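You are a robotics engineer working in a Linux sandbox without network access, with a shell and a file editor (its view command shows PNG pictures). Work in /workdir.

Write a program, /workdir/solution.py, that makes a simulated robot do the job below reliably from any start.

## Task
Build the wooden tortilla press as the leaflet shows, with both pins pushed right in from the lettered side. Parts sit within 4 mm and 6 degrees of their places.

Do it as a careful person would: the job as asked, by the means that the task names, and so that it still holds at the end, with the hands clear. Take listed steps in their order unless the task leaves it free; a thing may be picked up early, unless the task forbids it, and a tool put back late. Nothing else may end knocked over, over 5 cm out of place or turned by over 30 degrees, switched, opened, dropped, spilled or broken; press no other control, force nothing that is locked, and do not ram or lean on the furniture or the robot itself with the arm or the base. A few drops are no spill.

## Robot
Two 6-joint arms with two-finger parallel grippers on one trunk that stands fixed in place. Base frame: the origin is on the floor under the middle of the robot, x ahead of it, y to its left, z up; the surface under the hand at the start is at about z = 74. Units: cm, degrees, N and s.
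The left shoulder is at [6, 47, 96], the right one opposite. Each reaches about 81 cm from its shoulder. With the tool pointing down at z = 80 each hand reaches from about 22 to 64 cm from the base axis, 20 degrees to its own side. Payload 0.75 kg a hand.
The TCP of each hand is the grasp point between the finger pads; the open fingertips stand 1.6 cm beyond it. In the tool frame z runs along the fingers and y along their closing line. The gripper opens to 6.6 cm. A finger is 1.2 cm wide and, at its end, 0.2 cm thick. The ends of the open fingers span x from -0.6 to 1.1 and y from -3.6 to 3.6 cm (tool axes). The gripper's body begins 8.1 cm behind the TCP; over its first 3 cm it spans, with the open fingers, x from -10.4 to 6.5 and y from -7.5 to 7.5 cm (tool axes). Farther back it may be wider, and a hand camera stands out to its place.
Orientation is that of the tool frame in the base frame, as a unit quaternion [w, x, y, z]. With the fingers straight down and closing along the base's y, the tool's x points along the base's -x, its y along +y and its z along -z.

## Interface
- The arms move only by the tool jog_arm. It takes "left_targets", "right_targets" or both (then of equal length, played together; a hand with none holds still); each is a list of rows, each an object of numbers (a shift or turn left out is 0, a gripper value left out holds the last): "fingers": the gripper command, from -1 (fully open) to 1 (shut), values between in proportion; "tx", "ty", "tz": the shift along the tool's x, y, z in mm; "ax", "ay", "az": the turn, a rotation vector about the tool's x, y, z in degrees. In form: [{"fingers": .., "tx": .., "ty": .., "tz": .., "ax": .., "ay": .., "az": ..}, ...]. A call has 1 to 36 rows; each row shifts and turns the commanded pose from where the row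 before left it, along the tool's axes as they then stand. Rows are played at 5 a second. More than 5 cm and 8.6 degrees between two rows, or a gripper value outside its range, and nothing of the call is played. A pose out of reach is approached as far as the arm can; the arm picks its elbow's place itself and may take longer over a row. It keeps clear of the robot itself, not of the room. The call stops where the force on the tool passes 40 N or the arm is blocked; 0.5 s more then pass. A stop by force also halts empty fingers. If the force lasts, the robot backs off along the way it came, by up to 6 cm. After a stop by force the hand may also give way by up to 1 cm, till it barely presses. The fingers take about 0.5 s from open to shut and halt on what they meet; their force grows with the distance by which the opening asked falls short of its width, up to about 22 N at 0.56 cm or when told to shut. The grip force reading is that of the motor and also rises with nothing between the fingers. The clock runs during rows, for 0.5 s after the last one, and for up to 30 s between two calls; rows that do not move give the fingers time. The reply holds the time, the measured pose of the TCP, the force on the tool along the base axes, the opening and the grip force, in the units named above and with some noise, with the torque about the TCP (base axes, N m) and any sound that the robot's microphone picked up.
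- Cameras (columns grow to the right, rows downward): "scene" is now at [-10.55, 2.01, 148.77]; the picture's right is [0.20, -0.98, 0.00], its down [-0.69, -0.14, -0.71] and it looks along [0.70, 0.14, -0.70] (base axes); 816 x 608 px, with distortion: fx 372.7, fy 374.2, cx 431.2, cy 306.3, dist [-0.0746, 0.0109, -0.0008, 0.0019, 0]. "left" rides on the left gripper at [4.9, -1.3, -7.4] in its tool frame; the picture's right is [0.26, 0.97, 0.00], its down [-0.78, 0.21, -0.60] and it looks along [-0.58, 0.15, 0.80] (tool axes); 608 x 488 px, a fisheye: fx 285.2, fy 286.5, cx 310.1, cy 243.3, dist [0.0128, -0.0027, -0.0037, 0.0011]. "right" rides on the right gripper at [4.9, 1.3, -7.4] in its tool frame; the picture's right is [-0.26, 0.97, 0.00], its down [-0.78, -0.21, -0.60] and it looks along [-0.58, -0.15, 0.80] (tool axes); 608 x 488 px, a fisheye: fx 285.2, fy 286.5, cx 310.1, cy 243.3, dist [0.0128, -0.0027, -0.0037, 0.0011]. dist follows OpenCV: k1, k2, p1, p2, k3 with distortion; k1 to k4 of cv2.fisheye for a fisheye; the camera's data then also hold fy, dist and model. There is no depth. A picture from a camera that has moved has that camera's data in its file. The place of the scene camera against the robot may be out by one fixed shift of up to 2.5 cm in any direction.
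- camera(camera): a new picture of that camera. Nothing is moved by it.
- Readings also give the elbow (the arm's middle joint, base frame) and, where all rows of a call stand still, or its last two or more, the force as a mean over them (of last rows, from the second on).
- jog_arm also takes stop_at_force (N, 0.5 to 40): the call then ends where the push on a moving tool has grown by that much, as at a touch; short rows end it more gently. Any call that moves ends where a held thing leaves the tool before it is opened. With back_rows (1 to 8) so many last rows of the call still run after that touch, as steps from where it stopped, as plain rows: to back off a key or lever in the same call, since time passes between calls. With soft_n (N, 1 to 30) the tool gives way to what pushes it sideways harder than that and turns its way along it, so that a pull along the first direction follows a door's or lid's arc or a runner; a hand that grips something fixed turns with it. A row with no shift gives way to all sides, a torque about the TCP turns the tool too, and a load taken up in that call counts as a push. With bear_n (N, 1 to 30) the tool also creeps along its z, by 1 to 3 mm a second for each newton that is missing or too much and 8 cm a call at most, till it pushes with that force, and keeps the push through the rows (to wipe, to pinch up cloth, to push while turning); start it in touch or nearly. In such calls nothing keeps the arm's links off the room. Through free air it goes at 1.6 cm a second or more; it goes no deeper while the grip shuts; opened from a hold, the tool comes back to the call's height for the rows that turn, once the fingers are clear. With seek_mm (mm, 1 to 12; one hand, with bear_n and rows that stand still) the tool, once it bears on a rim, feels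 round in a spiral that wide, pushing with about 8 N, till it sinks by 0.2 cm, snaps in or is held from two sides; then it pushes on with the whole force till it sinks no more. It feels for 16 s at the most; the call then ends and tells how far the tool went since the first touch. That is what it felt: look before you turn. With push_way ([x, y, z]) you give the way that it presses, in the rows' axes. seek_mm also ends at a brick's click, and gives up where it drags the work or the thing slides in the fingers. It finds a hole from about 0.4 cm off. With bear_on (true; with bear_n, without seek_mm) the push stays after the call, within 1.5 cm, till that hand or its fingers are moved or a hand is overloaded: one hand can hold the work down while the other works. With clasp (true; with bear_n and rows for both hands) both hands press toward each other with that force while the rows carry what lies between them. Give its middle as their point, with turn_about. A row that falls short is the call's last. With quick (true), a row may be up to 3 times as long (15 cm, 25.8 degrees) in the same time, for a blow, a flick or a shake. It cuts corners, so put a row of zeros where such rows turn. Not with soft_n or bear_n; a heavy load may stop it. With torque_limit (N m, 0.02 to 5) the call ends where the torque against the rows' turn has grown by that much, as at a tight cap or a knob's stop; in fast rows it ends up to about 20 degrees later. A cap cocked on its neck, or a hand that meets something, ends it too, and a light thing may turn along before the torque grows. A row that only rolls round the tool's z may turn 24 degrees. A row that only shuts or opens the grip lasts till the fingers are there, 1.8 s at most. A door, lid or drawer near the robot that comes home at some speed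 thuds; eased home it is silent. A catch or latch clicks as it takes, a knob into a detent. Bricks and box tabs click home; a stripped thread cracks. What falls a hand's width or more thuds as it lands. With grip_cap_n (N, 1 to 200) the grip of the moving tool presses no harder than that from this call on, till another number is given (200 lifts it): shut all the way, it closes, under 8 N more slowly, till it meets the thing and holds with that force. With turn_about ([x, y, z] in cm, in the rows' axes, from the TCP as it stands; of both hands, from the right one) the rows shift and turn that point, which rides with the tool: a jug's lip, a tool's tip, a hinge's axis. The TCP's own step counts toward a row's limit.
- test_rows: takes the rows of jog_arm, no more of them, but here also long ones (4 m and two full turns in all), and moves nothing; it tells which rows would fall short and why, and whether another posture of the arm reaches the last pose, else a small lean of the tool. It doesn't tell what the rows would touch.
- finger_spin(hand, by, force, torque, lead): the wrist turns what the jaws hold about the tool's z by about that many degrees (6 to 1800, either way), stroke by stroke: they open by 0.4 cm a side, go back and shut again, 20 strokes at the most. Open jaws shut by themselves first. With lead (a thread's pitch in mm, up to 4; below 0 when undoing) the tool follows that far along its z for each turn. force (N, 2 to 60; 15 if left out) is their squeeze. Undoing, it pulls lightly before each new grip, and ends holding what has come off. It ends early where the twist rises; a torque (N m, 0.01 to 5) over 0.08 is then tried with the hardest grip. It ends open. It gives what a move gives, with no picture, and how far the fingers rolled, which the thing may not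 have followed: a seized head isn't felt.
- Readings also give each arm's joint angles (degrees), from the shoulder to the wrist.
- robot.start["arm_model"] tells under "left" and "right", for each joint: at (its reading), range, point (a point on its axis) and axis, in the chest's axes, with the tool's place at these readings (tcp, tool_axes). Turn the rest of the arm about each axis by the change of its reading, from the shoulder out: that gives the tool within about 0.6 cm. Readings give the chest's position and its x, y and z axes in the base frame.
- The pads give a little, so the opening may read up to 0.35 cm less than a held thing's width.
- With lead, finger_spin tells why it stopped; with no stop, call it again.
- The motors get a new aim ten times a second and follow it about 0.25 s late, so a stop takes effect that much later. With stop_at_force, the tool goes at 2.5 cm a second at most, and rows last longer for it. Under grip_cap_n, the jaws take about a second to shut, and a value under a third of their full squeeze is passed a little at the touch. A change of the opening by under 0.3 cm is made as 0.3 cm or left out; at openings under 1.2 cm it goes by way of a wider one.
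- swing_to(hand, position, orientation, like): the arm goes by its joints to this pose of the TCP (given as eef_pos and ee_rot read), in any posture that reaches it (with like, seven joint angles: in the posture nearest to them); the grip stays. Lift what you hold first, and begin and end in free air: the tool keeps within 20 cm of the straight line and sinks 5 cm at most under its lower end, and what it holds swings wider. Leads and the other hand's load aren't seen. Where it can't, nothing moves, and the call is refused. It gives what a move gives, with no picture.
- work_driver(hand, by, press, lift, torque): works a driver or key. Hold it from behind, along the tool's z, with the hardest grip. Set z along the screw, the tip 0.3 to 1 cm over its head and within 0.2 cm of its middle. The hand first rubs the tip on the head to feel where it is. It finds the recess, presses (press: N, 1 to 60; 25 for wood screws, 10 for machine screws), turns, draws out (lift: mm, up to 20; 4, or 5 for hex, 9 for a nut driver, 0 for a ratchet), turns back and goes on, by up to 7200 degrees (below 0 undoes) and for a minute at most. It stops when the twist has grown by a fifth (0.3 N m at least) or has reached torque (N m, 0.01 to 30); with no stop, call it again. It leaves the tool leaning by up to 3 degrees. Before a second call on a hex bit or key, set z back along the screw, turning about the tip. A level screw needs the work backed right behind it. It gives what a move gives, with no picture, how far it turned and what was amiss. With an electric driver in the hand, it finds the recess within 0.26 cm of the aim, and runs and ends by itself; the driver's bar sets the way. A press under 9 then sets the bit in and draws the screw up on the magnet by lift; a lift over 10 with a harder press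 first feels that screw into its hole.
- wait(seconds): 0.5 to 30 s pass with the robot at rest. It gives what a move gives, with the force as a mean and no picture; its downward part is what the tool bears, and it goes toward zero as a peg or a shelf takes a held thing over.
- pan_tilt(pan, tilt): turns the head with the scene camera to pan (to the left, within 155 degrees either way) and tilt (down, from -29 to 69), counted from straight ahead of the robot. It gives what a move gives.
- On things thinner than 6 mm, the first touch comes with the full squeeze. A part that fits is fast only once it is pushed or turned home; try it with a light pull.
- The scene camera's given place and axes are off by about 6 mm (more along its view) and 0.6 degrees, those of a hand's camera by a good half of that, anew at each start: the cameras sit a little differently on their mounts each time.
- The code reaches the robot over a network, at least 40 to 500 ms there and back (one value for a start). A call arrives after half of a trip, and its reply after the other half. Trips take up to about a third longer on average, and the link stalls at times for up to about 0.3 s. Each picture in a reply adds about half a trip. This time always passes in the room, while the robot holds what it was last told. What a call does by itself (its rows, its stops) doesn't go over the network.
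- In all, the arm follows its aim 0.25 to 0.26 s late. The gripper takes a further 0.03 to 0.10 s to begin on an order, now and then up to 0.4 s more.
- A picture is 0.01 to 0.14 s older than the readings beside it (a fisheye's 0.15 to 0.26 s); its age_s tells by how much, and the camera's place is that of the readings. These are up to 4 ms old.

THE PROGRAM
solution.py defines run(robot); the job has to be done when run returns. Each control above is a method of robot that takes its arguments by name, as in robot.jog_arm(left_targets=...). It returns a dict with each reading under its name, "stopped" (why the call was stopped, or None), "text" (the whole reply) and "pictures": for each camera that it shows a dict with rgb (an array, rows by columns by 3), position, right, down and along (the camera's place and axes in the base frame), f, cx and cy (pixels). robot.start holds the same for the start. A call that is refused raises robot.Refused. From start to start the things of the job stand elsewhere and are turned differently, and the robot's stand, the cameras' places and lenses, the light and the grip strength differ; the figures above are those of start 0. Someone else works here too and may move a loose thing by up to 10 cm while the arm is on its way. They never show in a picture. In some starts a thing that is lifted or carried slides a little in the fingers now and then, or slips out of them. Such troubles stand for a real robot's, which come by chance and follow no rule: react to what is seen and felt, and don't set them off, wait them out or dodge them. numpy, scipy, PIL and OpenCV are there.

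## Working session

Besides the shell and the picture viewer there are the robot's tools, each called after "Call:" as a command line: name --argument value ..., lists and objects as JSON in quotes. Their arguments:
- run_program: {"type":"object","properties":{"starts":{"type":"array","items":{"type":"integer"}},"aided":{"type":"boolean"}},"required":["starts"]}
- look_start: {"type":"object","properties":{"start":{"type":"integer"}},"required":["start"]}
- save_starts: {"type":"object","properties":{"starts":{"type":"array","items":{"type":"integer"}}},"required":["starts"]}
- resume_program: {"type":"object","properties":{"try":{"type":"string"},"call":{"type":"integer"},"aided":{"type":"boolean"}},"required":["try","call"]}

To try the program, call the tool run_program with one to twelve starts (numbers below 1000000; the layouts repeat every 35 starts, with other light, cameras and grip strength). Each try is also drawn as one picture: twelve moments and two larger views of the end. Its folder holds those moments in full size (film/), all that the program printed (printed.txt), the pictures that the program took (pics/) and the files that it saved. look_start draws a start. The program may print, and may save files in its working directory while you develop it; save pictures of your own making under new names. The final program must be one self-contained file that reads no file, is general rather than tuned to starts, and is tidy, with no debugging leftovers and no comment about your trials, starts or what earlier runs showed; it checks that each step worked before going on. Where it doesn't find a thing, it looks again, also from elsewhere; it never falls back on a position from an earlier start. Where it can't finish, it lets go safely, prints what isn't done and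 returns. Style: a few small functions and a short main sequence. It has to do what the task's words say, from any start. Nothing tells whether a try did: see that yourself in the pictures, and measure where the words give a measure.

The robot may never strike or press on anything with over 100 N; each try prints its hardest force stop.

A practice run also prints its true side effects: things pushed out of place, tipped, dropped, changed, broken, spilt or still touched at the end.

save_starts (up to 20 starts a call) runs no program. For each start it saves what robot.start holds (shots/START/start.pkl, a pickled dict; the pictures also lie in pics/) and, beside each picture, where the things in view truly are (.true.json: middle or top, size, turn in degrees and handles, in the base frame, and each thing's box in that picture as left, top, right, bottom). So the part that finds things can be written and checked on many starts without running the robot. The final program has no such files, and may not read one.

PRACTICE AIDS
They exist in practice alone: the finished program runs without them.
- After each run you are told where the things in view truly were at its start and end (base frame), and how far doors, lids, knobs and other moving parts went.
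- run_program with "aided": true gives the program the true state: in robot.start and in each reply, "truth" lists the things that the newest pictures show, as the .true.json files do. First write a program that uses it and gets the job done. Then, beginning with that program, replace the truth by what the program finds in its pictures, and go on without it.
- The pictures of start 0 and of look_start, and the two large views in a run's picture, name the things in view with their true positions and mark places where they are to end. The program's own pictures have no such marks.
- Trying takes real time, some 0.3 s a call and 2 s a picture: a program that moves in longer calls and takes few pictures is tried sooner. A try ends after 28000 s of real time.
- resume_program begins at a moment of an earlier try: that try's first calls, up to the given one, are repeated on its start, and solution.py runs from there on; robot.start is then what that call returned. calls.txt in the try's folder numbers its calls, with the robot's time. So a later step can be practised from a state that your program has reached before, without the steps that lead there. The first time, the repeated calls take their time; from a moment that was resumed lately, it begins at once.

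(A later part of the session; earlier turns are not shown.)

```bash
cd /workdir && cat src/c_world.py src/d_arm.py
```

```text
# ---------------------------------------------------------------- what is where

class Belief:
    """A Kalman filter over small errors, six numbers to a block."""

    def __init__(self):
        self.x, self.P = np.zeros(0), np.zeros((0, 0))

    def block(self, sigma):
        self.x, self.P = np.pad(self.x, (0, 6)), np.pad(self.P, (0, 6))
        block = slice(len(self.x) - 6, len(self.x))
        self.loosen(block, sigma)
        return block

    def loosen(self, block, sigma):
        self.P[block, block] += np.diag(np.square(sigma))

    def fade(self, block, sigma, keep=0.0):
        """Forgets all but a share of what is known about a block."""
        self.x[block] *= keep
        self.P[block] *= keep
        self.P[:, block] *= keep
        self.loosen(block, np.multiply(sigma, np.sqrt(1 - keep ** 2)))

    def expect(self, pose_of):
        """A pose that depends on the state, its Jacobian and its covariance."""
        T = pose_of(self.x)
        J = six(inv(T) @ pose_of(self.x + 1e-3 * np.eye(len(self.x)))).T / 1e-3
        return T, J, J @ self.P @ J.T + np.diag(np.square([0.02] * 3 + [0.1] * 3))

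    def learn(self, J, prior, error, covariance):
        gain = self.P @ J.T @ inv(prior)
        self.x += gain @ error
        self.P += gain @ (covariance - prior) @ gain.T


def lying(shift, turn):
    """The doubt about a thing that rests on a level surface."""
    return np.array([shift, shift, 0.003, 0.02, 0.02, turn])


ANYHOW = np.array([1, 1, 1, 7, 7, 7])


class Thing:
    """A thing that is on the table, on another thing or in a hand."""

    def __init__(self, belief, kind):
        self.belief, self.kind, self.shape = belief, kind, SHAPES[kind]
        self.block = belief.block(np.zeros(6))
        self.carrier = self.anchor = self.pivot = None
        self.lost, self.dropped, self.misses = True, False, 0.0

    def settle(self, T, sigma, carrier=None, pivot=None):
        """Takes the thing to be at T; its doubt is about the pivot, in the carrier's axes."""
        self.carrier, self.anchor = carrier, T if carrier is None else inv(carrier.pose()) @ T
        self.pivot = pose(self.anchor[:3, 3] if pivot is None else pivot)
        self.belief.fade(self.block, sigma)
        self.lost, self.misses = False, 0.0

    def drop(self, T):
        """Takes the thing to have fallen from T, so that it may lie anyhow."""
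        self.settle(T, lying(1, 5))
        self.lost = self.dropped = True

    def loosen(self, sigma):
        self.belief.loosen(self.block, sigma)

    def jog(self):
        """Allows for a touch, which may shift a part within the play of its seat."""
        self.belief.fade(self.block, PLAY[self.kind], 0.8)

    def pose(self, x=None):
        x = self.belief.x if x is None else x
        T = self.pivot @ pose6(x[..., self.block]) @ inv(self.pivot) @ self.anchor
        return T if self.carrier is None else self.carrier.pose(x) @ T

    def fallen(self):
        return "post" in self.kind and self.pose()[2, 2] < 0.7

    def slides(self):
        """Whether it is a big part that lies flat on the table."""
        return self.kind in DRAGS and self.pose()[2, 2] > 0.997 and self.pose()[2, 3] < TABLE + 0.7

    def pieces(self):
        """The room that the thing takes up, as convex pieces."""
        steps = [box(0.5 * z - 0.5, 20, -21, 21, 0, z).reshape(-1, 3) for z in np.arange(1.5, 28, 1.5)]
        T = self.pose()
        return [put(T, piece) for piece in (steps if self.kind == "leaflet" else self.shape.pieces)]


class View:
    """A picture in which things can be measured; eye_of gives the camera's pose for a state."""

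    def __init__(self, world, picture, eye_of, screens=()):
        self.world, self.picture, self.eye_of, self.screens = world, picture, eye_of, list(screens)
        dbg.view(self)  #D

    def eye(self):
        return self.eye_of(self.world.belief.x)

    def others(self, *without):
        to_eye = inv(self.eye())
        return self.screens + [(t.shape, to_eye @ t.pose()) for t in self.world.known() if t not in without]

    def edges_seen(self, thing):
        """For each edge point of a thing that faces the camera, whether it shows."""
        T = inv(self.eye()) @ thing.pose()
        return self.picture.shows(put(T, thing.shape.seen(inv(T)[:3, 3])[0]), self.others(thing))

    def measure(self, thing, *doubts, enough=0.7, wide=True, moved=None):
        """Fits a thing, with each doubt about it or about the moved thing till it fits well; learns from a good fit."""
        belief, before, fits = self.world.belief, self.world.belief.P, []
        for doubt in doubts or [np.zeros(6)]:
            belief.P = before.copy()
            (moved or thing).loosen(doubt)
            T, J, prior = belief.expect(lambda x: inv(self.eye_of(x)) @ thing.pose(x))
            score, error, covariance = fit(self.picture, thing.shape, T, prior, self.others(thing), wide)
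            dbg.fitted(self, thing, T, error, covariance, score, enough)  #D
            fits.append((score - 0.03 * len(fits), belief.P, J, prior, error, covariance))
            if score > 0.8:
                break
        score, loosened, *result = max(fits, key=lambda f: f[0])
        belief.P = loosened if score > enough else before
        thing.misses = max(thing.misses + self.edges_seen(thing).sum() * (0.55 - score), 0)
        if score > enough:
            belief.learn(*result)
        return bool(score > enough)


class Relief:
    """A height map of convex pieces on the table, widened by a margin."""
    CELL, CORNER, CELLS = 0.25, np.array([0, -90]), (440, 720)
    PLATFORM = box(0, 19, -89, 89, 0, 83).reshape(-1, 3)

    def __init__(self, pieces, margin):
        self.map = np.full(self.CELLS, TABLE, np.float32)
        for piece in sorted([self.PLATFORM, *pieces], key=lambda p: p[:, 2].max()):
            hull = cv2.convexHull(np.int32((piece[:, :2] - self.CORNER) / self.CELL)[:, ::-1].copy())
            cv2.fillConvexPoly(self.map, hull, piece[:, 2].max() + margin / 2)
        size = 2 * round(margin / self.CELL) + 1
        self.map = cv2.dilate(self.map, cv2.getStructuringElement(cv2.MORPH_ELLIPSE, (size, size)))

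    def height(self, points):
        cells = np.clip(np.int32((points[..., :2] - self.CORNER) / self.CELL), 0, np.subtract(self.CELLS, 1))
        return self.map[cells[..., 0], cells[..., 1]]

    def gap(self, poses, points):
        """How far the lowest of the points stays above the map, for each pose."""
        batches = np.array_split(poses.reshape(-1, 4, 4), poses.size * len(points) // 1000000 + 1)
        gaps = [(placed[..., 2] - self.height(placed)).min(-1) for placed in (put(T, points) for T in batches)]
        return np.concatenate(gaps).reshape(poses.shape[:-2])


# ---------------------------------------------------------------- arms

UPPER, FORE, HAND, BEND = 30.6, 30.0, 20.0, 11.23
LIMITS = np.array([[-170, -80, 12, -170, 5, -173], [170, 81, 160, 170, 124, 173]])
DOWN = about("y", 180)


def forward(side, q):
    """The tool's pose for waist, shoulder, elbow, roll, pitch and spin."""
    T = pose((6, 47 * side, 96))
    for length, axis, angle in zip((0, 0, UPPER, FORE, 0, HAND), "zyyzyz", np.moveaxis(q, -1, 0)):
        T = T @ pose((0, 0, length)) @ about(axis, angle)
    return T


def backward(side, T):
    """The joints for a tool pose; the elbow is straight where the pose is out of reach."""
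    x, y, z = np.moveaxis(T[..., :3, 3] - HAND * T[..., :3, 2] - (6, 47 * side, 96), -1, 0)
    elbow = np.arccos(np.clip((x * x + y * y + z * z - UPPER ** 2 - FORE ** 2) / (2 * UPPER * FORE), -1, 1))
    shoulder = np.arctan2(np.hypot(x, y), z) - np.arctan2(FORE * np.sin(elbow), UPPER + FORE * np.cos(elbow))
    waist, shoulder, elbow = np.degrees([np.arctan2(y, x), shoulder, elbow])
    R = about("y", -shoulder - elbow) @ about("z", -waist) @ T
    wrist = [np.arctan2(R[..., 1, 2], R[..., 0, 2]), np.arccos(R[..., 2, 2].clip(-1, 1)),
             np.arctan2(R[..., 2, 1], -R[..., 2, 0])]
    return np.stack([waist, shoulder, elbow, *np.degrees(wrist)], -1)


def radii(q):
    """How far out the elbow, the wrist and the tool are."""
    _, shoulder, elbow, roll, pitch, _ = np.radians(np.moveaxis(q, -1, 0))
    hand = np.sin(shoulder + elbow) * np.cos(pitch) + np.cos(shoulder + elbow) * np.sin(pitch) * np.cos(roll)
    return np.cumsum([UPPER * np.sin(shoulder), FORE * np.sin(shoulder + elbow), HAND * hand], 0)


def strain(q, mass=0.0):
    """A cost that grows toward the limits of the joints and of the shoulder's strength, and is infinite beyond."""
    elbow, wrist, tool = radii(q)
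    moment = 0.9 * (elbow + wrist) + (0.4 + mass) * tool
    room = np.stack([q[..., 2] - 14, 150 - q[..., 2], 80 - q[..., 1], 110 - abs(q[..., 3]),
                     q[..., 4] - 12, 118 - q[..., 4], 168 - abs(q[..., 5]), 1.3 * (122 - moment)], -1)
    return np.where(room.min(-1) > 0, (np.clip(1 - room / 22, 0, 1) ** 2).sum(-1), np.inf)


def hand_points(opening):
    """Points on the outside of the gripper, in the tool frame."""
    fingers = [(x, s * (opening / 2 + y), z) for s in (-1, 1) for z in np.linspace(1.6, -8, 9)
               for x in (0.17 * z - 0.4, 0.4, 1.3 - 0.25 * max(z, -5)) for y in (0, min(1.1 - 0.55 * z, 3.8))]
    body = grid(np.linspace(-10.4, 6.5, 9), np.linspace(-7.5, 7.5, 8), [-8.1])
    back = grid([-10.4, -2, 6.5], [-7.5, -2.5, 2.5, 7.5], [-11.1, -14])
    return np.vstack([fingers, body, back])


def clearance(some, others):
    """The least gap between two sets of points with radii."""
    return (cdist(some[0], others[0]) - some[1][:, None] - others[1]).min()


class Arm:
    """One arm with its camera. Poses are the true ones, as far as the filter knows them."""
    SLACK = np.array([0.06, 0.06, 0.06, 0.15, 0.15, 0.15])

    def __init__(self, world, name):
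        self.world, self.robot, self.belief, self.name = world, world.robot, world.belief, name
        self.side = 1 if name == "left" else -1
        self.offsets = self.belief.block([1, 0.8, 0.85, 2.4, 1.7, 2.2])
        self.skew = self.belief.block([0.15, 0.15, 0.2, 0.35, 0.35, 0.3])
        self.slack = self.belief.block(self.SLACK)
        self.drift, self.bias, self.load = np.zeros(6), np.zeros((2, 6)), None
        self.mass, self.origin, self.shut = 0.0, None, False
        self.read(self.robot.start)
        self.aim, self.unsure = self.q - self.lag(self.q), True
        self.find_mount(Picture(self.robot.start["pictures"][name]))

    def read(self, reply):
        self.posture = list(map(float, reply[self.name + "_joint angles"]))
        q = np.delete(self.posture, 2)
        q = q * [-self.side, 1, 1, -self.side, 1, -self.side] + [0, BEND, -BEND, 0, 0, 0]
        places = forward(self.side, q + np.vstack([np.zeros(6), 0.1 * np.eye(6)]))[:, :3, 3]
        J = (places[1:] - places[0]).T / 0.1
        self.q = q + J.T @ np.linalg.solve(J @ J.T + 0.2 * np.eye(3), reply[self.name + "_eef_pos"] - places[0])
        self.opening, self.time = reply[self.name + "_gripper_width"], reply["time"]

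    def find_mount(self, picture):
        """Finds the camera's place on the gripper from the fingertips in a picture."""
        self.table_colour = picture.table_colour
        T = inv(picture.pose) @ forward(self.side, self.q)
        prior = np.diag(np.square([0.3, 0.3, 0.4, 0.05, 0.05, 0.05]))
        score, error, _ = fit(picture, finger_shape(self.opening, FINGER[:2]), T, prior)
        dbg.log(self.name, "mount", score, error)  #D
        self.mount = inv(T @ pose(error[:3] * (score > 0.7)))

    def pose(self, x=None):
        x = self.belief.x if x is None else x
        return forward(self.side, self.q + x[..., self.offsets]) @ pose6(x[..., self.skew] + x[..., self.slack])

    def joints(self, T):
        """The readings at which the tool is at T."""
        x = self.belief.x
        return backward(self.side, T @ inv(pose6(x[self.skew] + x[self.slack]))) - x[self.offsets]

    def other(self):
        return self.world.arms[self.side > 0]

    def solids(self, T):
        """What the hand hides things with, at the tool pose T."""
        return [(finger_shape(min(self.opening + 0.55, OPEN), FINGER), T), (GRIPPER, T)]

    def look(self):
        picture = Picture(dbg.truth(self.robot.camera(camera=self.name))["pictures"][self.name], self.table_colour)
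        other = self.other().solids(inv(self.pose() @ self.mount) @ self.other().pose())
        return View(self.world, picture, lambda x: self.pose(x) @ self.mount, self.solids(inv(self.mount))[:1] + other)

    def lag(self, q):
        """Reading less command of each joint: friction and sag, for the way in which it last went."""
        upper, fore = np.sin(np.radians([q[1], q[1] + q[2]]))
        rising = [-0.12, -0.1 + 0.36 * upper + 0.22 * fore, 0.15, -0.15, -0.17, -0.1] + self.bias[1]
        falling = [0.13, 0.22 + 1.44 * upper + 0.96 * fore, 0.68, 0.12, 0.27, 0.1] + self.bias[0]
        elbow, _, tool = radii(q)
        sag = self.mass * np.array([0, 0.045 * tool, 0.05 * (tool - elbow), 0, 0, 0])
        return falling + (rising - falling) * (self.drift + 1) / 2 + sag

    def play(self, rows, free=True):
        slack = self.SLACK * (1 if free and self.mass < 0.3 else 2.5)
        rows = dbg.drop(self, rows)  #D
        for start in range(0, len(rows), 36):
            reply = self.robot.jog_arm(**{self.name + "_targets": rows[start:start + 36]})
            before = self.q
            self.read(reply)
            self.belief.fade(self.slack, slack, 0.93 * np.exp(-abs(self.q - before).max() / 25))
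            dbg.moved(self, reply)  #D
            if reply["stopped"]:
                self.aim, self.unsure = self.q, True
                raise Trouble(f"the {self.name} arm was stopped: {reply['stopped']}")
        dbg.dropped(self)  #D

    def follow(self, way, speed, free=True):
        """Goes through these joint readings, at most speed cm a row, and makes up for the joints' lag."""
        way = np.vstack([self.q, way.clip(*LIMITS)])
        tools = forward(self.side, way)
        steps = six(inv(tools[:-1]) @ tools[1:])
        lengths = np.maximum(norm(steps[:, :3], axis=1), abs(np.diff(way, axis=0)).max(1) / 2) + 1e-6
        marks = np.r_[0, np.cumsum(lengths)]
        ramp = np.arange(1, int(marks[-1] / speed + 0.7 * min(marks[-1], 4)) + 2)
        pace = np.cumsum(np.minimum(np.minimum(ramp, ramp[::-1]), 3))
        rows, last = [], self.q
        for q in np.array([np.interp(pace / pace[-1] * marks[-1], marks, joint) for joint in way.T]).T:
            self.drift = np.clip(self.drift + (q - last) / 0.08, -1, 1)
            last, before, self.aim = q, forward(self.side, self.aim), q - self.lag(q)
            step = six(inv(before) @ forward(self.side, self.aim))
            parts = int(max(norm(step[:3]) / 4.8, norm(step[3:]) / 8.3)) + 1
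            stops = before @ pose6(np.outer(np.arange(parts + 1) / parts, step))
            rows += [dict(zip(("tx", "ty", "tz", "ax", "ay", "az"), map(float, row * (10, 10, 10, 1, 1, 1))))
                     for row in six(inv(stops[:-1]) @ stops[1:])]
        self.play(rows + [{"tx": 0.0}], free)
        dbg.followed(self, last, free)  #D
        if abs(self.q - last).max() > 6:
            self.aim = (self.q - self.lag(self.q)).clip(*LIMITS)
            self.swing()
            raise Trouble(f"the {self.name} arm did not get there")
        if free:
            self.bias += np.array([self.drift == -1, self.drift == 1]) * 0.4 * np.clip(self.q - last, -1, 1)

    def slide(self, *poses, speed=1.0, free=True):
        """Straight moves through these poses."""
        legs = [between(A, B) for A, B in zip([self.pose(), *poses], poses)]
        self.follow(self.joints(np.vstack(legs)), speed, free)

    def reach(self, T, within=0.12, point=(0, 0, 0), tries=5, free=True):
        """A straight move, repeated till a point of the tool is this near its place."""
        for _ in range(tries):
            self.slide(T, free=free)
            miss = norm(put(T, [point]) - put(self.pose(), [point]))
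            dbg.log("    reach", miss)  #D
            if miss < within:
                return

    def hull(self):
        """Points on the gripper and on what it holds."""
        points = hand_points(self.opening)
        if self.load is None:
            return points
        shape = self.load.shape
        return np.vstack([points, put(inv(self.pose()) @ self.load.pose(), [*shape.points[::6], *shape.corners])])

    def route(self, T):
        """Joint readings that lead up, over what is in the way and down to T, and their gap to the other arm."""
        here, hull, relief = self.pose(), self.hull(), self.world.relief(1.5, self.load)
        routes, other = [], self.other().outside(self.other().q)
        for drawn_in in np.outer([0, 1, 2], [0, -10, 18, 0, -8, 0]):
            for level in np.arange(min(here[2, 3], T[2, 3], 118), 120, 1.5):
                up, down = (self.joints(between(P, raised(P, max(level - P[2, 3], 0)))) for P in (here, T))
                across = np.linspace(up[-1], down[-1], 40) + np.outer(np.sin(np.linspace(0, np.pi, 40)), drawn_in)
                if relief.gap(forward(self.side, across.clip(*LIMITS) + self.belief.x[self.offsets]), hull).min() > 1:
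                    break
            way = np.vstack([up, across, down[::-1], self.joints(T)])
            routes.append((way, clearance(self.outside(way[::3]), other)))
            if routes[-1][1] > 3:
                break
        return max(routes, key=lambda route: route[1])

    def travel(self, T):
        self.follow(self.route(T)[0], 3.5 if self.load is None else 2.5)

    def outside(self, q):
        """Points on the hand and inside the wrist and forearm for these readings, and the arm's radius at each."""
        q = np.reshape(q, (-1, 6)) + self.belief.x[self.offsets]
        tools, hand = forward(self.side, q), np.vstack([hand_points(OPEN), (0, 0, -15)])
        elbow = put(pose((6, 47 * self.side, 96)) @ about("z", q[:, 0]) @ about("y", q[:, 1]), [(0, 0, UPPER)])
        wrist = put(tools, [(0, 0, -HAND)])
        points = np.concatenate([put(tools, hand), wrist + np.linspace(0, 1, 7)[:, None] * (elbow - wrist)], 1)
        return points.reshape(-1, 3), np.tile(np.r_[np.zeros(len(hand) - 1), np.full(8, 4.0)], len(q))

    def grip(self, opening):
        self.shut = opening == 0
        self.play([{"fingers": float(np.clip(1 - 2 * opening / OPEN, -1, 1))}, {"tx": 0.0}])

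    def bear(self, load):
        """Takes on a load or none; the arm bends a little differently then."""
        mass = MASS[load.kind] if load else 0.0
        self.belief.loosen(self.slack, 8 * (mass - self.mass) * self.SLACK)
        self.load, self.mass = load, mass

    def holds(self):
        """Whether the load is still between the fingers."""
        if self.load:
            self.grip(0)
        return self.load is not None and self.opening > 1.5

    def swing(self):
        """Swings to the aim, near as it is, so that the commanded pose is known for certain."""
        aim = forward(self.side, self.aim)
        turn = np.roll(Rotation.from_matrix(aim[:3, :3]).as_quat(), 1)
        self.read(self.robot.swing_to(hand=self.name, position=aim[:3, 3].tolist(), orientation=turn.tolist(),
                                      like=self.posture))
        self.bias[:], self.unsure = 0, False

    def park(self):
        """Goes out of the way."""
        T = pose((30, 55 * self.side, 105)) @ DOWN
        if norm(self.pose()[:3, 3] - T[:3, 3]) > 4:
            self.travel(T)
        if self.unsure:
            self.swing()
```

```bash
cd /workdir && cat src/e_survey.py
```

```text
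# ---------------------------------------------------------------- the table as a whole

def pieces_of(things):
    return [piece for thing in things for piece in thing.pieces()]


def find_table(picture):
    """The nearest and the farthest corner of the table top."""
    xs, ys = np.arange(20, 110), np.arange(-80, 85)
    points = put(inv(picture.pose), grid(xs, ys, [TABLE]))
    grey = sample(picture.tones["grey"], picture.pixels(points)) > 0.45
    grey = cv2.morphologyEx(np.uint8(grey & picture.shows(points)).reshape(len(xs), -1), cv2.MORPH_OPEN, np.ones((4, 4)))
    patches = cv2.connectedComponentsWithStats(grey)[2][1:]
    y, x, width, depth, _ = patches[patches[:, 4].argmax()]
    return np.array([[xs[x], ys[y]], [xs[x] + depth, ys[y] + width]])


class World:
    RANK = {"base": 3, "plate": 2, "lever": 2, "tall post": 1, "short post": 1}

    def __init__(self, robot):
        self.robot, self.belief, self.seats = robot, Belief(), make_seats()
        self.arms = [Arm(self, "left"), Arm(self, "right")]
        self.things = [Thing(self.belief, kind) for kind in (
            "base", "leaflet", "pin rest", "plate", "lever", *["tall post", "short post", "pin"] * 2)]
        self.base, self.site, self.table, self.lettered, self.inspected = self.things[0], None, None, 0.0, False
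        self.head = self.belief.block([1.5, 1.5, 1.5, 0.5, 0.5, 0.5])

    def look(self, pan):
        """A view from the scene camera."""
        self.robot.pan_tilt(pan=pan, tilt=42)
        picture = Picture(dbg.truth(self.robot.camera(camera="scene"))["pictures"]["scene"])
        self.belief.loosen(self.head, [0.1, 0.1, 0.1, 0.05, 0.05, 0.05])
        if self.table is None:
            self.table = find_table(picture)
        return View(self, picture, lambda x: pose(x[..., self.head][..., :3]) @ picture.pose
                    @ pose(turn=x[..., self.head][..., 3:]))

    def known(self):
        return [t for t in self.things if not t.lost and not getattr(t.carrier, "lost", False)]

    def loose(self, kind=None):
        """The parts of a kind that lie on the table; without a kind, all that may be cleared away."""
        return [t for t in self.known() if t.carrier is None and (t.kind == kind if kind else t.kind in self.RANK)]

    def seated(self):
        return [seat.part for seat in self.seats if seat.part]

    def obstacles(self, thing):
        """What must not be moved to make way for a thing."""
        return [t for t in self.known() if t is not thing and t.carrier is None
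                and self.RANK.get(t.kind, 9) >= self.RANK.get(thing.kind, 0)]

    def work_room(self, margin):
        """The room that the base takes up at its site, and that the posts need at its ends."""
        return [put(self.site, box(-x, x, -y, y, 0, 3).reshape(-1, 3)) for x, y in np.add([(12, 8.5), (17, 5)], margin)]

    def relief(self, margin, *without):
        return Relief(pieces_of(t for t in self.known() if t not in without), margin)

    def reliefs(self, *without):
        return [self.relief(margin, *without) for margin in (0.25, 1.5)]

    def fixed_reliefs(self, *without):
        """The reliefs of the things that are never cleared away."""
        return self.reliefs(*self.loose(), *self.seated(), *without)


def candidates(view, thing, rest):
    """The spots at which a thing, lying in this way on the table or on the base, best matches its tone."""
    picture, shape, world, to_eye = view.picture, thing.shape, view.world, inv(view.eye())
    step, middle, found = {"pin": 0.5, "leaflet": 2}.get(thing.kind, 1), put(rest, [shape.middle])[0], []
    cells = grid(*(np.arange(*ends, step) for ends in world.table.T + [(2, 0), (4, -4)]), [0.0])
    cells[:, 2] = Relief(pieces_of(t for t in world.known() if t is world.base), 0).height(cells) + middle[2]
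    middles = put(to_eye, cells)
    ok = sample(cv2.blur(picture.tones[shape.tone], (5, 5)), picture.pixels(middles)) > 0.3
    ok[ok] = picture.shows(middles[ok], view.others(thing))
    for tile in np.unique(cells[ok] // 15, axis=0):
        here = ok & (cells // 15 == tile).all(1)
        band = 0.9 * step * picture.data["f"] / norm(middles[here][0])
        for yaw in range(-36, 37 if thing.kind == "leaflet" else 324, 12):
            poses = pose(cells[here], (0, 0, yaw)) @ pose(-middle) @ rest
            scores = picture.contrast(shape, to_eye @ poses, band=band)
            found.append((scores.max(), poses[scores.argmax()]))
    return [T for _, T in sorted(found, key=lambda f: -f[0])[:10]]


def tumbles(world, thing):
    """Poses in which a dropped thing may have come to rest on or against others, near where it fell."""
    shape, T, random = thing.shape, thing.pose(), np.random.default_rng()
    places = random.normal((*put(T, [shape.middle])[0, :2], heading(T)), (3.5, 3.5, 15 if thing.kind in DRAGS else 90), (400, 3))
    rests = np.array(RESTS[thing.kind][thing.kind not in DRAGS:])[random.integers(1 + ("post" in thing.kind), size=400)]
    tilts = pose(turn=grid(*[np.arange(-45, 46, 7.5)] * 2, [0]))
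    poses = on_table(*places.T)[:, None] @ tilts @ (pose(-put(rests, [shape.middle])[:, 0]) @ rests)[:, None]
    cloud = grid(*np.linspace(shape.corners.min(0) + 0.01, shape.corners.max(0) - 0.01, 11).T)
    gaps = world.relief(0).gap(poses, cloud[shape.inside(cloud)])
    return pose(np.outer(-gaps.max(1), (0, 0, 1))) @ poses[range(400), gaps.argmax(1)]


def match(view, thing, T, shape, doubt=lying(0.8, 8), spreads=(2.5, 1.5, 1)):
    """Draws a shape onto the picture from a thing's rough pose: how well edges and tone then fit, and its pose."""
    to_eye, others, axes = inv(view.eye()), view.others(thing), np.kron(np.eye(2), T[:3, :3])
    prior = axes.T @ np.diag(np.square(doubt)) @ axes
    edges, error, _ = snap(view.picture, shape, to_eye @ T, prior, others, np.zeros(6), spreads)
    T = T @ pose6(error)
    tone = view.picture.contrast(shape, (to_eye @ T)[None], others, 2)[0]
    return (edges + tone) / 2, T, edges, tone


def mistaken(view, thing, T):
    """Whether a post of the other length fits better, with its foot or its top at the same spot of the picture."""
    if "post" not in thing.kind:
        return False
    rival = SHAPES["tall post" if thing.kind == "short post" else "short post"]
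    top, rival_top = put(T, [(0, 0, thing.shape.top), (0, 0, rival.top)])
    ray = top - view.eye()[:3, 3]
    shift = top - rival_top + ray * (rival_top - top)[2] / ray[2]
    best = max(match(view, thing, U, rival)[0] for U in (T, pose(shift) @ T))
    dbg.log("      rival", thing.kind, best, "own", match(view, thing, T, thing.shape)[0])  #D
    return best > max(match(view, thing, T, thing.shape)[0] + 0.06, 0.6)


def find(view, thing, enough):
    """Searches the whole table for a thing; the base keeps its lettered side."""
    thing.dropped and dbg.dump(view, thing)  #D
    found = [(score - 0.05 * min(i, 1), T, lying(5, 10)) for i, rest in enumerate(RESTS[thing.kind])
             for score, T, _, _ in (match(view, thing, T, thing.shape) for T in candidates(view, thing, rest))]
    if thing.dropped and all(score < 0.74 for score, _, _ in found):
        matches = [match(view, thing, T, thing.shape, ANYHOW * 0.7, (4, 2, 1)) for T in tumbles(view.world, thing)]
        found += [(0.85 * edges + 0.15 * tone + 0.03, T, ANYHOW) for _, T, edges, tone in matches]
    dbg.found(view, thing, found)  #D
    for score, T, doubt in sorted(found, key=lambda f: -f[0]):
        if score > enough * (0.6 if thing.kind == "leaflet" else 1) and not mistaken(view, thing, T):
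            turned = thing.kind == "base" and thing.anchor is not None and T[:3, 0] @ thing.pose()[:3, 0] < 0
            thing.settle(T @ about("z", 180 * turned), doubt)
            thing.lost = not view.measure(thing, enough=0.3, wide=False)
            return


def lettering(view):
    """How much more the base's -y side looks lettered than its +y side: the label is paler than the wood."""
    T, evidence = inv(view.eye()) @ view.world.base.pose(), 0
    for side in -1, 1:
        spots = grid(np.arange(-11, 11.1, 0.5), [8.52 * side], [0.8, 1.2, 1.6, 2.0])
        points = put(T, spots)
        shown = view.picture.shows(points, view.others(view.world.base))
        cream = sample(view.picture.cream, view.picture.pixels(points))
        label, ends = cream[shown & (abs(spots[:, 0]) < 6)], cream[shown & (abs(spots[:, 0]) > 7)]
        if len(label) > 30 and len(ends) > 20 and unit(-points.mean(0)) @ T[:3, 1] * side > 0.25:
            paler = np.percentile(label, 60) - np.percentile(ends, 60)
            dbg.log("  label", side, paler, unit(-points.mean(0)) @ T[:3, 1] * side)  #D
            evidence -= side * np.clip(paler - 0.36, -0.3, 0.3)
    return evidence
```

```bash
cd /workdir && cat src/f_plan.py
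```

```text
# ---------------------------------------------------------------- choosing hands, grasps and places

LEANS = range(-70, 71, 5)


def grasps(centres, yaws, leans=LEANS):
    """Tool poses on a thing that put the pads at a centre: every centre with every yaw and lean."""
    centre, yaw, lean = grid(range(len(centres)), yaws, leans).T
    return pose(np.array(centres)[centre]) @ about("z", yaw) @ about("y", lean) @ DOWN @ pose((-0.4, 0, 0))


LIFTS = {
    "short post": grasps([(0, 0, 6.2)], [0, 90]),
    "tall post": grasps([(0, 0, 9.0)], [0, 90]),
    "plate": grasps([(-0.7, 0, 4.3)], [0, 180]),
    "lever": grasps([(1.9, 0, 2.0)], [0, 180]),
    "pin": grasps([(-1.1, 0, 0.7)], [0, 180]),
}
RAISES = {kind: np.vstack([about("z", side) @ grasps([(0.8, 0, SHAPES[kind].top - 1.5)], [yaw], [lean * sign])
                           for lean in (50, 40, 60, 75, 90, 105, 120) for side in (0, 90)
                           for yaw, sign in ((0, 1), (180, -1))]) for kind in ("short post", "tall post")}
POKES = {"short post": (0, 0, 2.3), "tall post": (0, 0, 2.3), "plate": (4, 0, 3.7), "lever": (-4.5, 0, 1.3),
         "pin": (-0.7, 0, 0)}
DRAGS = {
    "base": grasps([(x, 0, 3.2) for x in (-10.6, 10.6)], [0, 180], range(-45, 46, 15)),
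    "plate": grasps([(x, 0, 4.3) for x in (-7, -1, 4)], [0, 180], range(-60, 61, 20)),
    "lever": grasps([(x, 0, 2.0) for x in (-4, 3, 10)], [0, 180], range(-60, 61, 20)),
}
ALIKE = {"short post": about("z", [0, 180]), "tall post": about("z", [0, 180]), "plate": about("z", [0]),
         "lever": about("z", [0]), "pin": about("x", range(-45, 46, 15))}
HAND_OVER = {"short post": 3, "tall post": 3, "plate": np.inf, "lever": 5, "pin": 2}


def width_in(grasp, kind):
    """How wide a thing is between the fingers."""
    if kind.endswith("post"):
        return 2.2 if abs(grasp[1, 1]) > 0.7 else 3.2
    return 2.2 if kind == "pin" else 3.9


def crowding(poses, points, reliefs):
    """A cost for bringing points near to things, which is infinite where they touch."""
    return sum(np.where(relief.gap(poses, points) < 0.1, cost, 0) for relief, cost in zip(reliefs, (np.inf, 0.5)))


def effort(arm, tools, mass=0.0, reliefs=(), opening=OPEN):
    """The cost of having the tool at these poses; infinite where it can't be done."""
    slant = 1 + tools[..., 2, 2]
    cost = strain(arm.joints(tools), mass) + 3 * slant ** 2 + 0.5 * slant
    cost[np.isfinite(cost)] += crowding(tools[np.isfinite(cost)], hand_points(opening), reliefs)
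    return cost


class Seat:
    """A place in the press: the part's pose in the base's frame, the way out, and where it must meet an opening."""

    def __init__(self, name, kind, side, at, out, gates, meets, before):
        self.name, self.kind, self.side, self.at, self.gates = name, kind, side, at, gates
        self.meets, self.part, self.pushes_left = [before[i] for i in meets], None, 0
        self.out = np.array(out, float)
        self.outside, self.deepest = pose(np.outer([gates[0] + 1.6, (gates[-1] - 1.5) * (kind == "pin")], out))
        self.tools = at @ ALIKE[kind][:, None] @ LIFTS[kind]
        stand = on_table(50, 0, 0)
        relief = Relief([put(stand @ s.at, piece) for s in before for piece in SHAPES[s.kind].pieces], 0.25)
        clear = relief.gap(stand @ self.deepest @ self.tools, hand_points(width_in(LIFTS[kind][0], kind) + 1)) > 0.1
        if "post" in kind:
            clear &= abs((put(self.tools, [(4.9, 0, -7.4)])[..., 0, :] - at[:3, 3]) @ self.out) > 3
        behind = {"plate": (1, 0, 0), "lever": (-1, 0, 0)}.get(kind, out)
        self.cost = np.where(clear, 1 - unit(np.cross(self.tools[..., :3, 1], (0, 0, -1))) @ behind, np.inf)

    def place_cost(self, arm, site, some=np.s_[:, :], reliefs=()):
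        """The cost of each way of putting the part in, with the base at the site."""
        return self.cost[some] + sum(effort(arm, site @ shift @ self.tools[some], MASS[self.kind], reliefs)
                                     for shift in (self.deepest, self.outside))

    def offset(self, point):
        """How far a point of the part is from its place, in the base's axes."""
        return (put(inv(self.part.carrier.pose()) @ self.part.pose(), [point]) - put(self.at, [point]))[0]

    def expect(self, offset, doubt):
        """Takes the part to be so far from its place; the farther out it is, the more play it has."""
        base, play = self.part.carrier, np.multiply(PLAY[self.kind], 1 + min(norm(offset), 3))
        self.part.settle(base.pose() @ pose(offset) @ self.at, play + np.r_[doubt, 0, 0, 0], base)

    def fault(self):
        """How far the part is from its place, as a share of the 0.4 cm and 6 degrees that are allowed."""
        T = inv(self.part.carrier.pose()) @ self.part.pose()
        axes = abs((T[:3, :3] * self.at[:3, :3]).sum(0))[:1 if self.kind == "pin" else 3]
        return max(norm(self.offset(self.part.shape.middle)) / 0.4, np.degrees(np.arccos(min(*axes, 1))) / 6)

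    def wants_push(self):
        """Whether a post or pin stands out, or a bar lies out of line; a small fault is not pursued for ever."""
        shift = self.offset(self.part.shape.middle)
        off = norm(shift[:2]) - 0.05 if self.kind in DRAGS else shift @ self.out + 0.08 * (self.kind == "pin")
        return off > 0.2 and (self.pushes_left > 0 or self.fault() > 2)

    def run_in(self):
        """The room that the part needs on its way in, in the base's frame."""
        corners = put(self.at, SHAPES[self.kind].corners)
        return np.vstack([corners, put(self.outside, corners)])


def make_seats():
    """The leaflet's steps; the pins come from the lettered side, which is the base's -y."""
    posts = [(f"{kind} {n}", kind, -end, pose((9.8 * end, y, 1.2)), (end, 0, 0), [3.8], [])
             for kind, end in (("short post", -1), ("tall post", 1)) for n, y in ((1, 3.15), (2, -3.15))]
    pins = [(f"pin {n}", "pin", -1, pose((x, -4.25, z), (0, 0, 90)), (0, -1, 0), [9.3, 7], meets)
            for n, x, z, meets in ((1, -9.8, 6.5, [1, 4, 0]), (2, 9.8, 9.3, [3, 6, 2]))]
    plate = "plate", "plate", 1, pose((0, 0, 2.8)), (0, 0, 1), [8.5, 5.7, 3.5], [0, 1, 2, 3]
    lever = "lever", "lever", -1, pose((-1.55, 0, 8.0)), (0, 0, 1), [3.3], [2, 3]
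    seats = []
    for step in *posts, plate, pins[0], lever, pins[1]:
        seats.append(Seat(*step, seats))
    return seats


def pick_cost(world, arm, thing, poses, holds, reliefs=None):
    """The cost of lifting a thing at these poses, for each of its alike poses and each hold."""
    tools = poses[..., None, None, :, :] @ ALIKE[thing.kind][:, None] @ holds
    opening, reliefs = width_in(LIFTS[thing.kind][-1], thing.kind) + 2, reliefs or world.reliefs(thing)
    return sum(effort(arm, shift @ tools, MASS[thing.kind], reliefs, opening) for shift in pose([(0, 0, 0), (0, 0, 4)]))


def choose(world, thing, seat):
    """The cheapest way to bring a thing to a seat: cost, arm, grasp, and the tool's last pose on the base."""
    ways, fixed = [], world.fixed_reliefs(thing)
    for arm in world.arms:
        pick = pick_cost(world, arm, thing, thing.pose(), LIFTS[thing.kind])
        place = seat.place_cost(arm, world.base.pose(), reliefs=fixed)
        hold = (pick.min(0) + place.min(0)).argmin()
        grasp = ALIKE[thing.kind][pick[:, hold].argmin()] @ LIFTS[thing.kind][hold]
        ways.append((pick[:, hold].min() + place[:, hold].min(), arm, grasp, seat.tools[place[:, hold].argmin(), hold]))
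    return min(ways, key=lambda way: way[0])


def readiness(world, thing, poses):
    """For each pose of a part, the cost of bringing it to its seat; out of reach, it grows with the distance."""
    seat = next(s for s in world.seats if s.kind == thing.kind and s.part is None)
    cost, fixed = np.full(len(poses), 20.0), world.fixed_reliefs(thing)
    for arm in world.arms:
        place = seat.place_cost(arm, world.site, reliefs=fixed).min(0)
        good = np.flatnonzero(place < place.min() + 1)
        if len(good):
            some = good[np.linspace(0, len(good) - 1, min(len(good), 8)).round().astype(int)]
            direct = (pick_cost(world, arm, thing, poses, LIFTS[thing.kind][some]).min(1) + place[some]).min(1)
            later = 6 + place.min() + 0.08 * norm(poses[:, :2, 3] - (45, 40 * arm.side), axis=1)
            cost = np.min([cost, direct, later], 0)
    return cost


def hemmed_in(world, thing):
    """Whether the press, once it stands, would make it hard for both hands to lift a pin or post."""
    press = [put(world.site @ shift @ seat.at, piece) for shift in pose(grid([-1, 1], [-1, 1], [0.5]))
             for seat in world.seats if seat.kind != "pin" for piece in SHAPES[seat.kind].pieces]
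    reliefs = [Relief(press + pieces_of(t for t in world.known() if t is not thing), 0.25)]
    return all(pick_cost(world, arm, thing, thing.pose(), LIFTS[thing.kind], reliefs).min() > 5 for arm in world.arms)


def site_cost(world, poses):
    """For each pose of the base, the cost of the steps that remain; its lettered side had best face the robot."""
    seats, fixed = [seat for seat in world.seats if seat.part is None], world.fixed_reliefs()
    cost = np.max([crowding(poses, seat.run_in(), fixed) for seat in seats], 0) + 3 * (1 - poses[:, 0, 1])
    for seat in sorted(seats, key=lambda s: s.kind != "plate"):
        ok, usable = np.isfinite(cost), (seat.cost < 1.5) & (np.arange(seat.cost.shape[1]) % len(LEANS) % 2 == 0)
        costs = []
        for arm in world.arms:
            ways = seat.place_cost(arm, poses[ok, None], usable, fixed[:seat.kind == "pin"])
            for pin in world.loose("pin")[:seat.kind == "pin"]:
                picks = pick_cost(world, arm, pin, pin.pose(), LIFTS["pin"]).min(0)
                ways += picks[np.nonzero(usable)[1]].clip(0, min(picks.min() + 1.5, 5))
            detour = 0 if arm.side == seat.side else HAND_OVER[seat.kind] * poses[ok, 0, 3] / 40
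            costs.append(ways.min(1, initial=np.inf) + detour)
        cost[ok] += np.minimum(*costs) * (0.5 if "post" in seat.kind else 1)
    return cost


def footprint(thing):
    """Points a little above the table that cover what the thing stands on."""
    low, high = thing.shape.corners.min(0), thing.shape.corners.max(0)
    return grid(*(np.linspace(a, b, int((b - a) / 2.5) + 2) for a, b in zip(low[:2], high[:2])), [0.5])


def spots_round(thing):
    """A grid of shifts and turns of a thing on the table, with its present pose in the middle."""
    T, shifts = thing.pose(), np.arange(-28, 29, 2)
    steps = grid(shifts, shifts, np.arange(-195, 196, 15))
    return on_table(*(steps + (T[0, 3], T[1, 3], heading(T))).T).reshape(29, 29, 27, 4, 4)


def covers(poses, points, pieces, margin):
    return Relief(pieces, margin).gap(poses, points) < 0


def stands_safely(world, thing, poses):
    """Whether a thing's middle part is well inside the table's edges."""
    points = put(poses, 0.4 * footprint(thing))[..., :2]
    return ((points > world.table[0] + 2.5) & (points < world.table[1] - 2.5)).all((-1, -2))


def rest_cost(world, thing, poses, keep_out):
    """The cost of leaving a thing at each of these poses."""
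    points, hard = footprint(thing), pieces_of(world.obstacles(thing))
    ok = stands_safely(world, thing, poses) & ~covers(poses, points, hard, 1) & ~covers(poses, points, keep_out, 2)
    cost = np.full(ok.shape, np.inf)
    cost[ok] = site_cost(world, poses[ok]) if thing is world.base else readiness(world, thing, poses[ok])
    cost[ok] += 0.5 * covers(poses[ok], points, hard, 3)
    return cost + (0 if thing is world.base else covers(poses, points, world.work_room(2.5), 0.5))


STEP_COST = 0.03 * norm(grid(*[[-1, 0, 1]] * 3) * (1, 1, 1.5), axis=1).reshape(3, 3, 3)


def spread(total, cost):
    """The least costs of reaching each node of a grid, from initial costs and the cost of passing a node."""
    for _ in range(80):
        before, total = total, np.minimum(total, grey_erosion(total, structure=-STEP_COST, mode="nearest") + cost)
        if (total == before).all():
            break
    return total


def trace_back(total, node):
    route, padded = [node], np.pad(total, 1, constant_values=np.inf)
    while total[node] > 0:
        near = padded[tuple(slice(i, i + 3) for i in node)] + np.where(STEP_COST > 0, STEP_COST, np.inf)
        node = tuple(np.add(node, np.unravel_index(near.argmin(), near.shape)) - 1)
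        route.append(node)
    return route[::-1]


def passing_cost(world, thing, spots):
    """The cost of sliding a thing through each pose; lighter parts can be cleared away first."""
    points, hard = footprint(thing), world.obstacles(thing)
    cost = np.where(stands_safely(world, thing, spots), 0.0, 3)
    cost += 4 * covers(spots, points, pieces_of(hard), 0.25) + 0.5 * covers(spots, points, pieces_of(hard), 1.5)
    for other in world.loose():
        if other is not thing and other not in hard:
            cost += (0.05 if "post" in other.kind else 0.25) * covers(spots, points, other.pieces(), 1.5)
    return cost


def cost_to_go(rest, passing, left, right):
    """For each spot, the least cost of staying or of being dragged on; the arms take turns where both can hold."""
    for holding in left, right, left:
        rest = np.minimum(rest, 0.7 + 0.3 * holding + spread(rest + 0.1 * holding, passing + 0.03 * holding))
    return rest


def plan_drag(world, thing, keep_out):
    """The next drag toward the best spot for a thing: arm, grasp and route. Empty if no drag is worth while."""
    spots, here, holds = spots_round(thing), (14, 14, 13), DRAGS[thing.kind]
    rest, passing = rest_cost(world, thing, spots, keep_out), passing_cost(world, thing, spots)
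    safe = np.maximum(rest, uniform_filter(np.minimum(rest, rest.min() + 2), 3))
    dbg.log("plan", thing.kind, "here", rest[here], "best", rest.min())  #D
    if rest[here] < safe.min() + 1:
        return ()
    hard = [world.relief(0.5, *(t for t in world.loose() if t not in world.obstacles(thing)))]
    holdings = np.array([[effort(arm, spots @ hold, 0, hard, 5.5) for hold in holds] for arm in world.arms])
    onward, start, best = cost_to_go(safe, passing, *holdings.min(1)), np.full(rest.shape, np.inf), (np.inf,)
    dbg.log("  onward", onward[here])  #D
    if rest[here] <= onward[here] + 0.3:
        return ()
    start[here], crowded = 0, crowding(thing.pose() @ holds, hand_points(5.5), world.reliefs(thing)).clip(0, 3)
    for arm, holding in zip(world.arms, holdings):
        first = holding[(..., *here)] + crowded
        for i in np.argsort(first)[:min(8, np.isfinite(first).sum())]:
            total = spread(start, passing + 0.03 * holding[i])
            total_on = np.where(onward < onward[here] - 0.15, total + onward + 0.3 * first[i], np.inf)
            if total_on.min() < best[0]:
                end = np.unravel_index(total_on.argmin(), total.shape)
                best = total_on.min(), arm, holds[i], np.array([spots[node] for node in trace_back(total, end)])
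    if thing is world.base:
        world.site = spots[np.unravel_index((safe + spread(start, passing)).argmin(), rest.shape)]
    return best[1:]


def ways_to_lift(world, thing):
    """The handiest grasps on a small part, with cost and arm; if need be, a standing post is taken a little askew."""
    if thing.carrier:
        return [(0, thing.carrier, inv(thing.pose()) @ thing.carrier.pose())]
    holds, ways = (RAISES if thing.fallen() else LIFTS)[thing.kind], []
    for turns in ([0], [-20, 20])[:1 + ("post" in thing.kind and not thing.fallen())]:
        turned = (about("z", turns)[:, None] @ holds).reshape(-1, 4, 4)
        every = (ALIKE[thing.kind][:, None] @ turned).reshape(-1, 4, 4)
        for arm in world.arms:
            costs = pick_cost(world, arm, thing, thing.pose(), turned).ravel()
            ways += [(costs[i], arm, every[i]) for i in np.argsort(costs)[:14] if np.isfinite(costs[i])]
        if ways:
            break
    return ways


def squaring(grasp):
    """The turn that brings a face of the thing square to the fingers: they turn a post so, and a pin is round."""
    closing = grasp[:3, 1]
    face = np.eye(3)[abs(closing[:2]).argmax()]
    axis = np.cross(face * np.sign(face @ closing), closing)
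    return pose(turn=unit(axis) * np.degrees(np.arcsin(norm(axis))))


def lying_cost(world, post, poses):
    """For each pose of a fallen post, the cost of standing it up from there later on."""
    picks = np.min([pick_cost(world, arm, post, poses, RAISES[post.kind][:4]) for arm in world.arms], (0, 2, 3))
    free = world.relief(3, post).gap(poses, grid([0], [0], np.linspace(0, post.shape.top, 5))) > 0
    return np.where(free & stands_safely(world, post, poses @ pose(post.shape.middle)), 13 + picks, np.inf)


def plan_hop(world, thing, keep_out=()):
    """The best way to lift a small part to another spot: cost, arm, grasp and that spot."""
    places = spots_round(thing)[::2, ::2, 1:-2:2].reshape(-1, 4, 4)
    spots = places @ RESTS[thing.kind][thing.kind == "pin"]
    rest = rest_cost(world, thing, spots, [*keep_out, *pieces_of(t for t in world.loose() if t is not thing)])
    if thing.fallen() and not thing.carrier:
        turned = places @ inv(flat(thing.pose())) @ thing.pose()
        spots, rest = np.vstack([spots, turned]), np.r_[rest, lying_cost(world, thing, turned)]
    rest += 0.01 * norm(spots[:, :3, 3] - thing.pose()[:3, 3], axis=1)
    best, reliefs = (np.inf, None, None, None), world.reliefs(thing)
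    for pick, arm, grasp in ways_to_lift(world, thing):
        cost = rest + 0.5 * pick + effort(arm, spots @ inv(squaring(grasp)) @ grasp, MASS[thing.kind], reliefs, 4.5)
        if cost.min() < best[0]:
            best = cost.min(), arm, grasp, spots[cost.argmin()]
    return best


def vantage(arm, points, azimuth, busy=()):
    """A tool pose from which the camera sees these points, clear of the other hand at its busy poses."""
    turn, height, distance, aside = grid(np.arange(0, 360, 15), [20, 35, 50], [21, 26, 32], [20, 32]).T
    eyes = pose(points.mean(0)) @ about("z", turn + 180) @ about("y", height) @ pose(np.outer(distance, (-1, 0, 0)))
    tools = eyes @ about("y", aside - 90) @ DOWN @ pose(-arm.mount[:3, 3])
    joints, other = arm.joints(tools), arm.other()
    cost = strain(joints) + 1 - np.cos(np.radians(turn - azimuth)) + 0.05 * distance + 0.01 * abs(height - 35)
    cost[arm.world.relief(2).gap(tools, hand_points(OPEN)) < 2] = np.inf
    solids = [(t.shape, t.pose()) for t in arm.world.known()] + [s for T in busy for s in other.solids(T)]
    taken, best = other.outside(other.joints(np.array([other.pose(), *busy]))), np.flatnonzero(np.isfinite(cost))
    for i in best:
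        hidden = [shape.hides((inv(T) @ eyes[i])[:3, 3], put(inv(T), points)) for shape, T in solids]
        gap = clearance(arm.outside(joints[i]), taken)
        cost[i] += 4 * np.any(hidden, 0).mean() + (np.inf if gap < 3.5 else 0.1 * max(8 - gap, 0))
    for i in best[np.argsort(cost[best])]:
        if np.isfinite(cost[i]) and arm.route(tools[i])[1] > 3:
            return tools[i]
    return None


def fingertips(points, ways, leans, rolls=(0,), spins=(0,)):
    """Tool poses that put the ends of the shut fingers at these points, leaning along the ways and rolled about them."""
    lean, roll, spin = grid(leans, rolls, spins).T
    slants = about("x", roll) @ about("y", -lean) @ about("z", spin) @ DOWN @ pose((-0.4, 0, -1.58))
    return ((pose(points) @ about("z", bearing(ways)))[..., None, :, :] @ slants).reshape(-1, 4, 4)


def cheapest_shove(world, thing, strokes):
    """Of each arm's first and last tool poses for shoving a thing: the best arm, first and last, if any."""
    best, reliefs = (np.inf,), world.reliefs(thing)
    for arm, (first, last) in zip(world.arms, strokes):
        cost = effort(arm, first, 0, reliefs, 0) + effort(arm, last, 0, reliefs, 0)
        if cost.min() < best[0]:
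            best = cost.min(), arm, first[cost.argmin()], last[cost.argmin()]
    return best[1:]


def plan_rake(world, thing):
    """How to hook shut fingers over the far edge of a bar that is out of reach, and pull it nearer."""
    top, ends = (5.2, (-9, 4)) if thing.kind == "plate" else (2.4, (-11, 11))
    points = put(thing.pose(), grid(np.linspace(*ends, 12), [0], [top - 1.1]))
    across, strokes = thing.pose()[:3, 1], []
    for arm in world.arms:
        outward = unit((points - (6, 47 * arm.side, 0)) * (1, 1, 0))
        tips = points + 3.2 * np.sign(outward @ across)[:, None] * across
        strokes.append([fingertips(tips - pull * outward, outward, np.r_[25:50:5] - pull) for pull in (0, 7)])
    return cheapest_shove(world, thing, strokes)


def after_poke(seat):
    """The offset that is left after one push, which is kept short in case that the part jams."""
    ahead = seat.offset(POKES[seat.kind]) @ seat.out
    return seat.out * ahead / 2 * (ahead > 3.8)


def plan_poke(world, seat):
    """How to push a part toward home with shut fingers: a post or pin along its way in, a bar back into line."""
    point, base = np.array(POKES[seat.kind]), world.base.pose()
    offset, way, beyond = seat.offset(point), -seat.out, 0.2 if seat.kind == "pin" else 0.5
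    if seat.kind in DRAGS:
        axis = abs(seat.offset(seat.part.shape.middle)[:2]).argmax()
        way, beyond = -np.sign(offset[axis]) * np.eye(3)[axis], 0.05
    depth = 0.05 * seat.part.shape.inside(point - np.outer(np.arange(0, 20, 0.05), way @ seat.at[:3, :3])).sum()
    face = put(seat.at, [point])[0] - (depth + 0.4) * way
    ends = face + offset - 0.8 * way, face + after_poke(seat) + beyond * way
    leans = [12, 20, 30, 40]["post" in seat.kind:]
    stroke = [base @ fingertips(end, way, leans, [-25, 0, 25], [0, 180]) for end in ends]
    return cheapest_shove(world, seat.part, [stroke] * 2)
```

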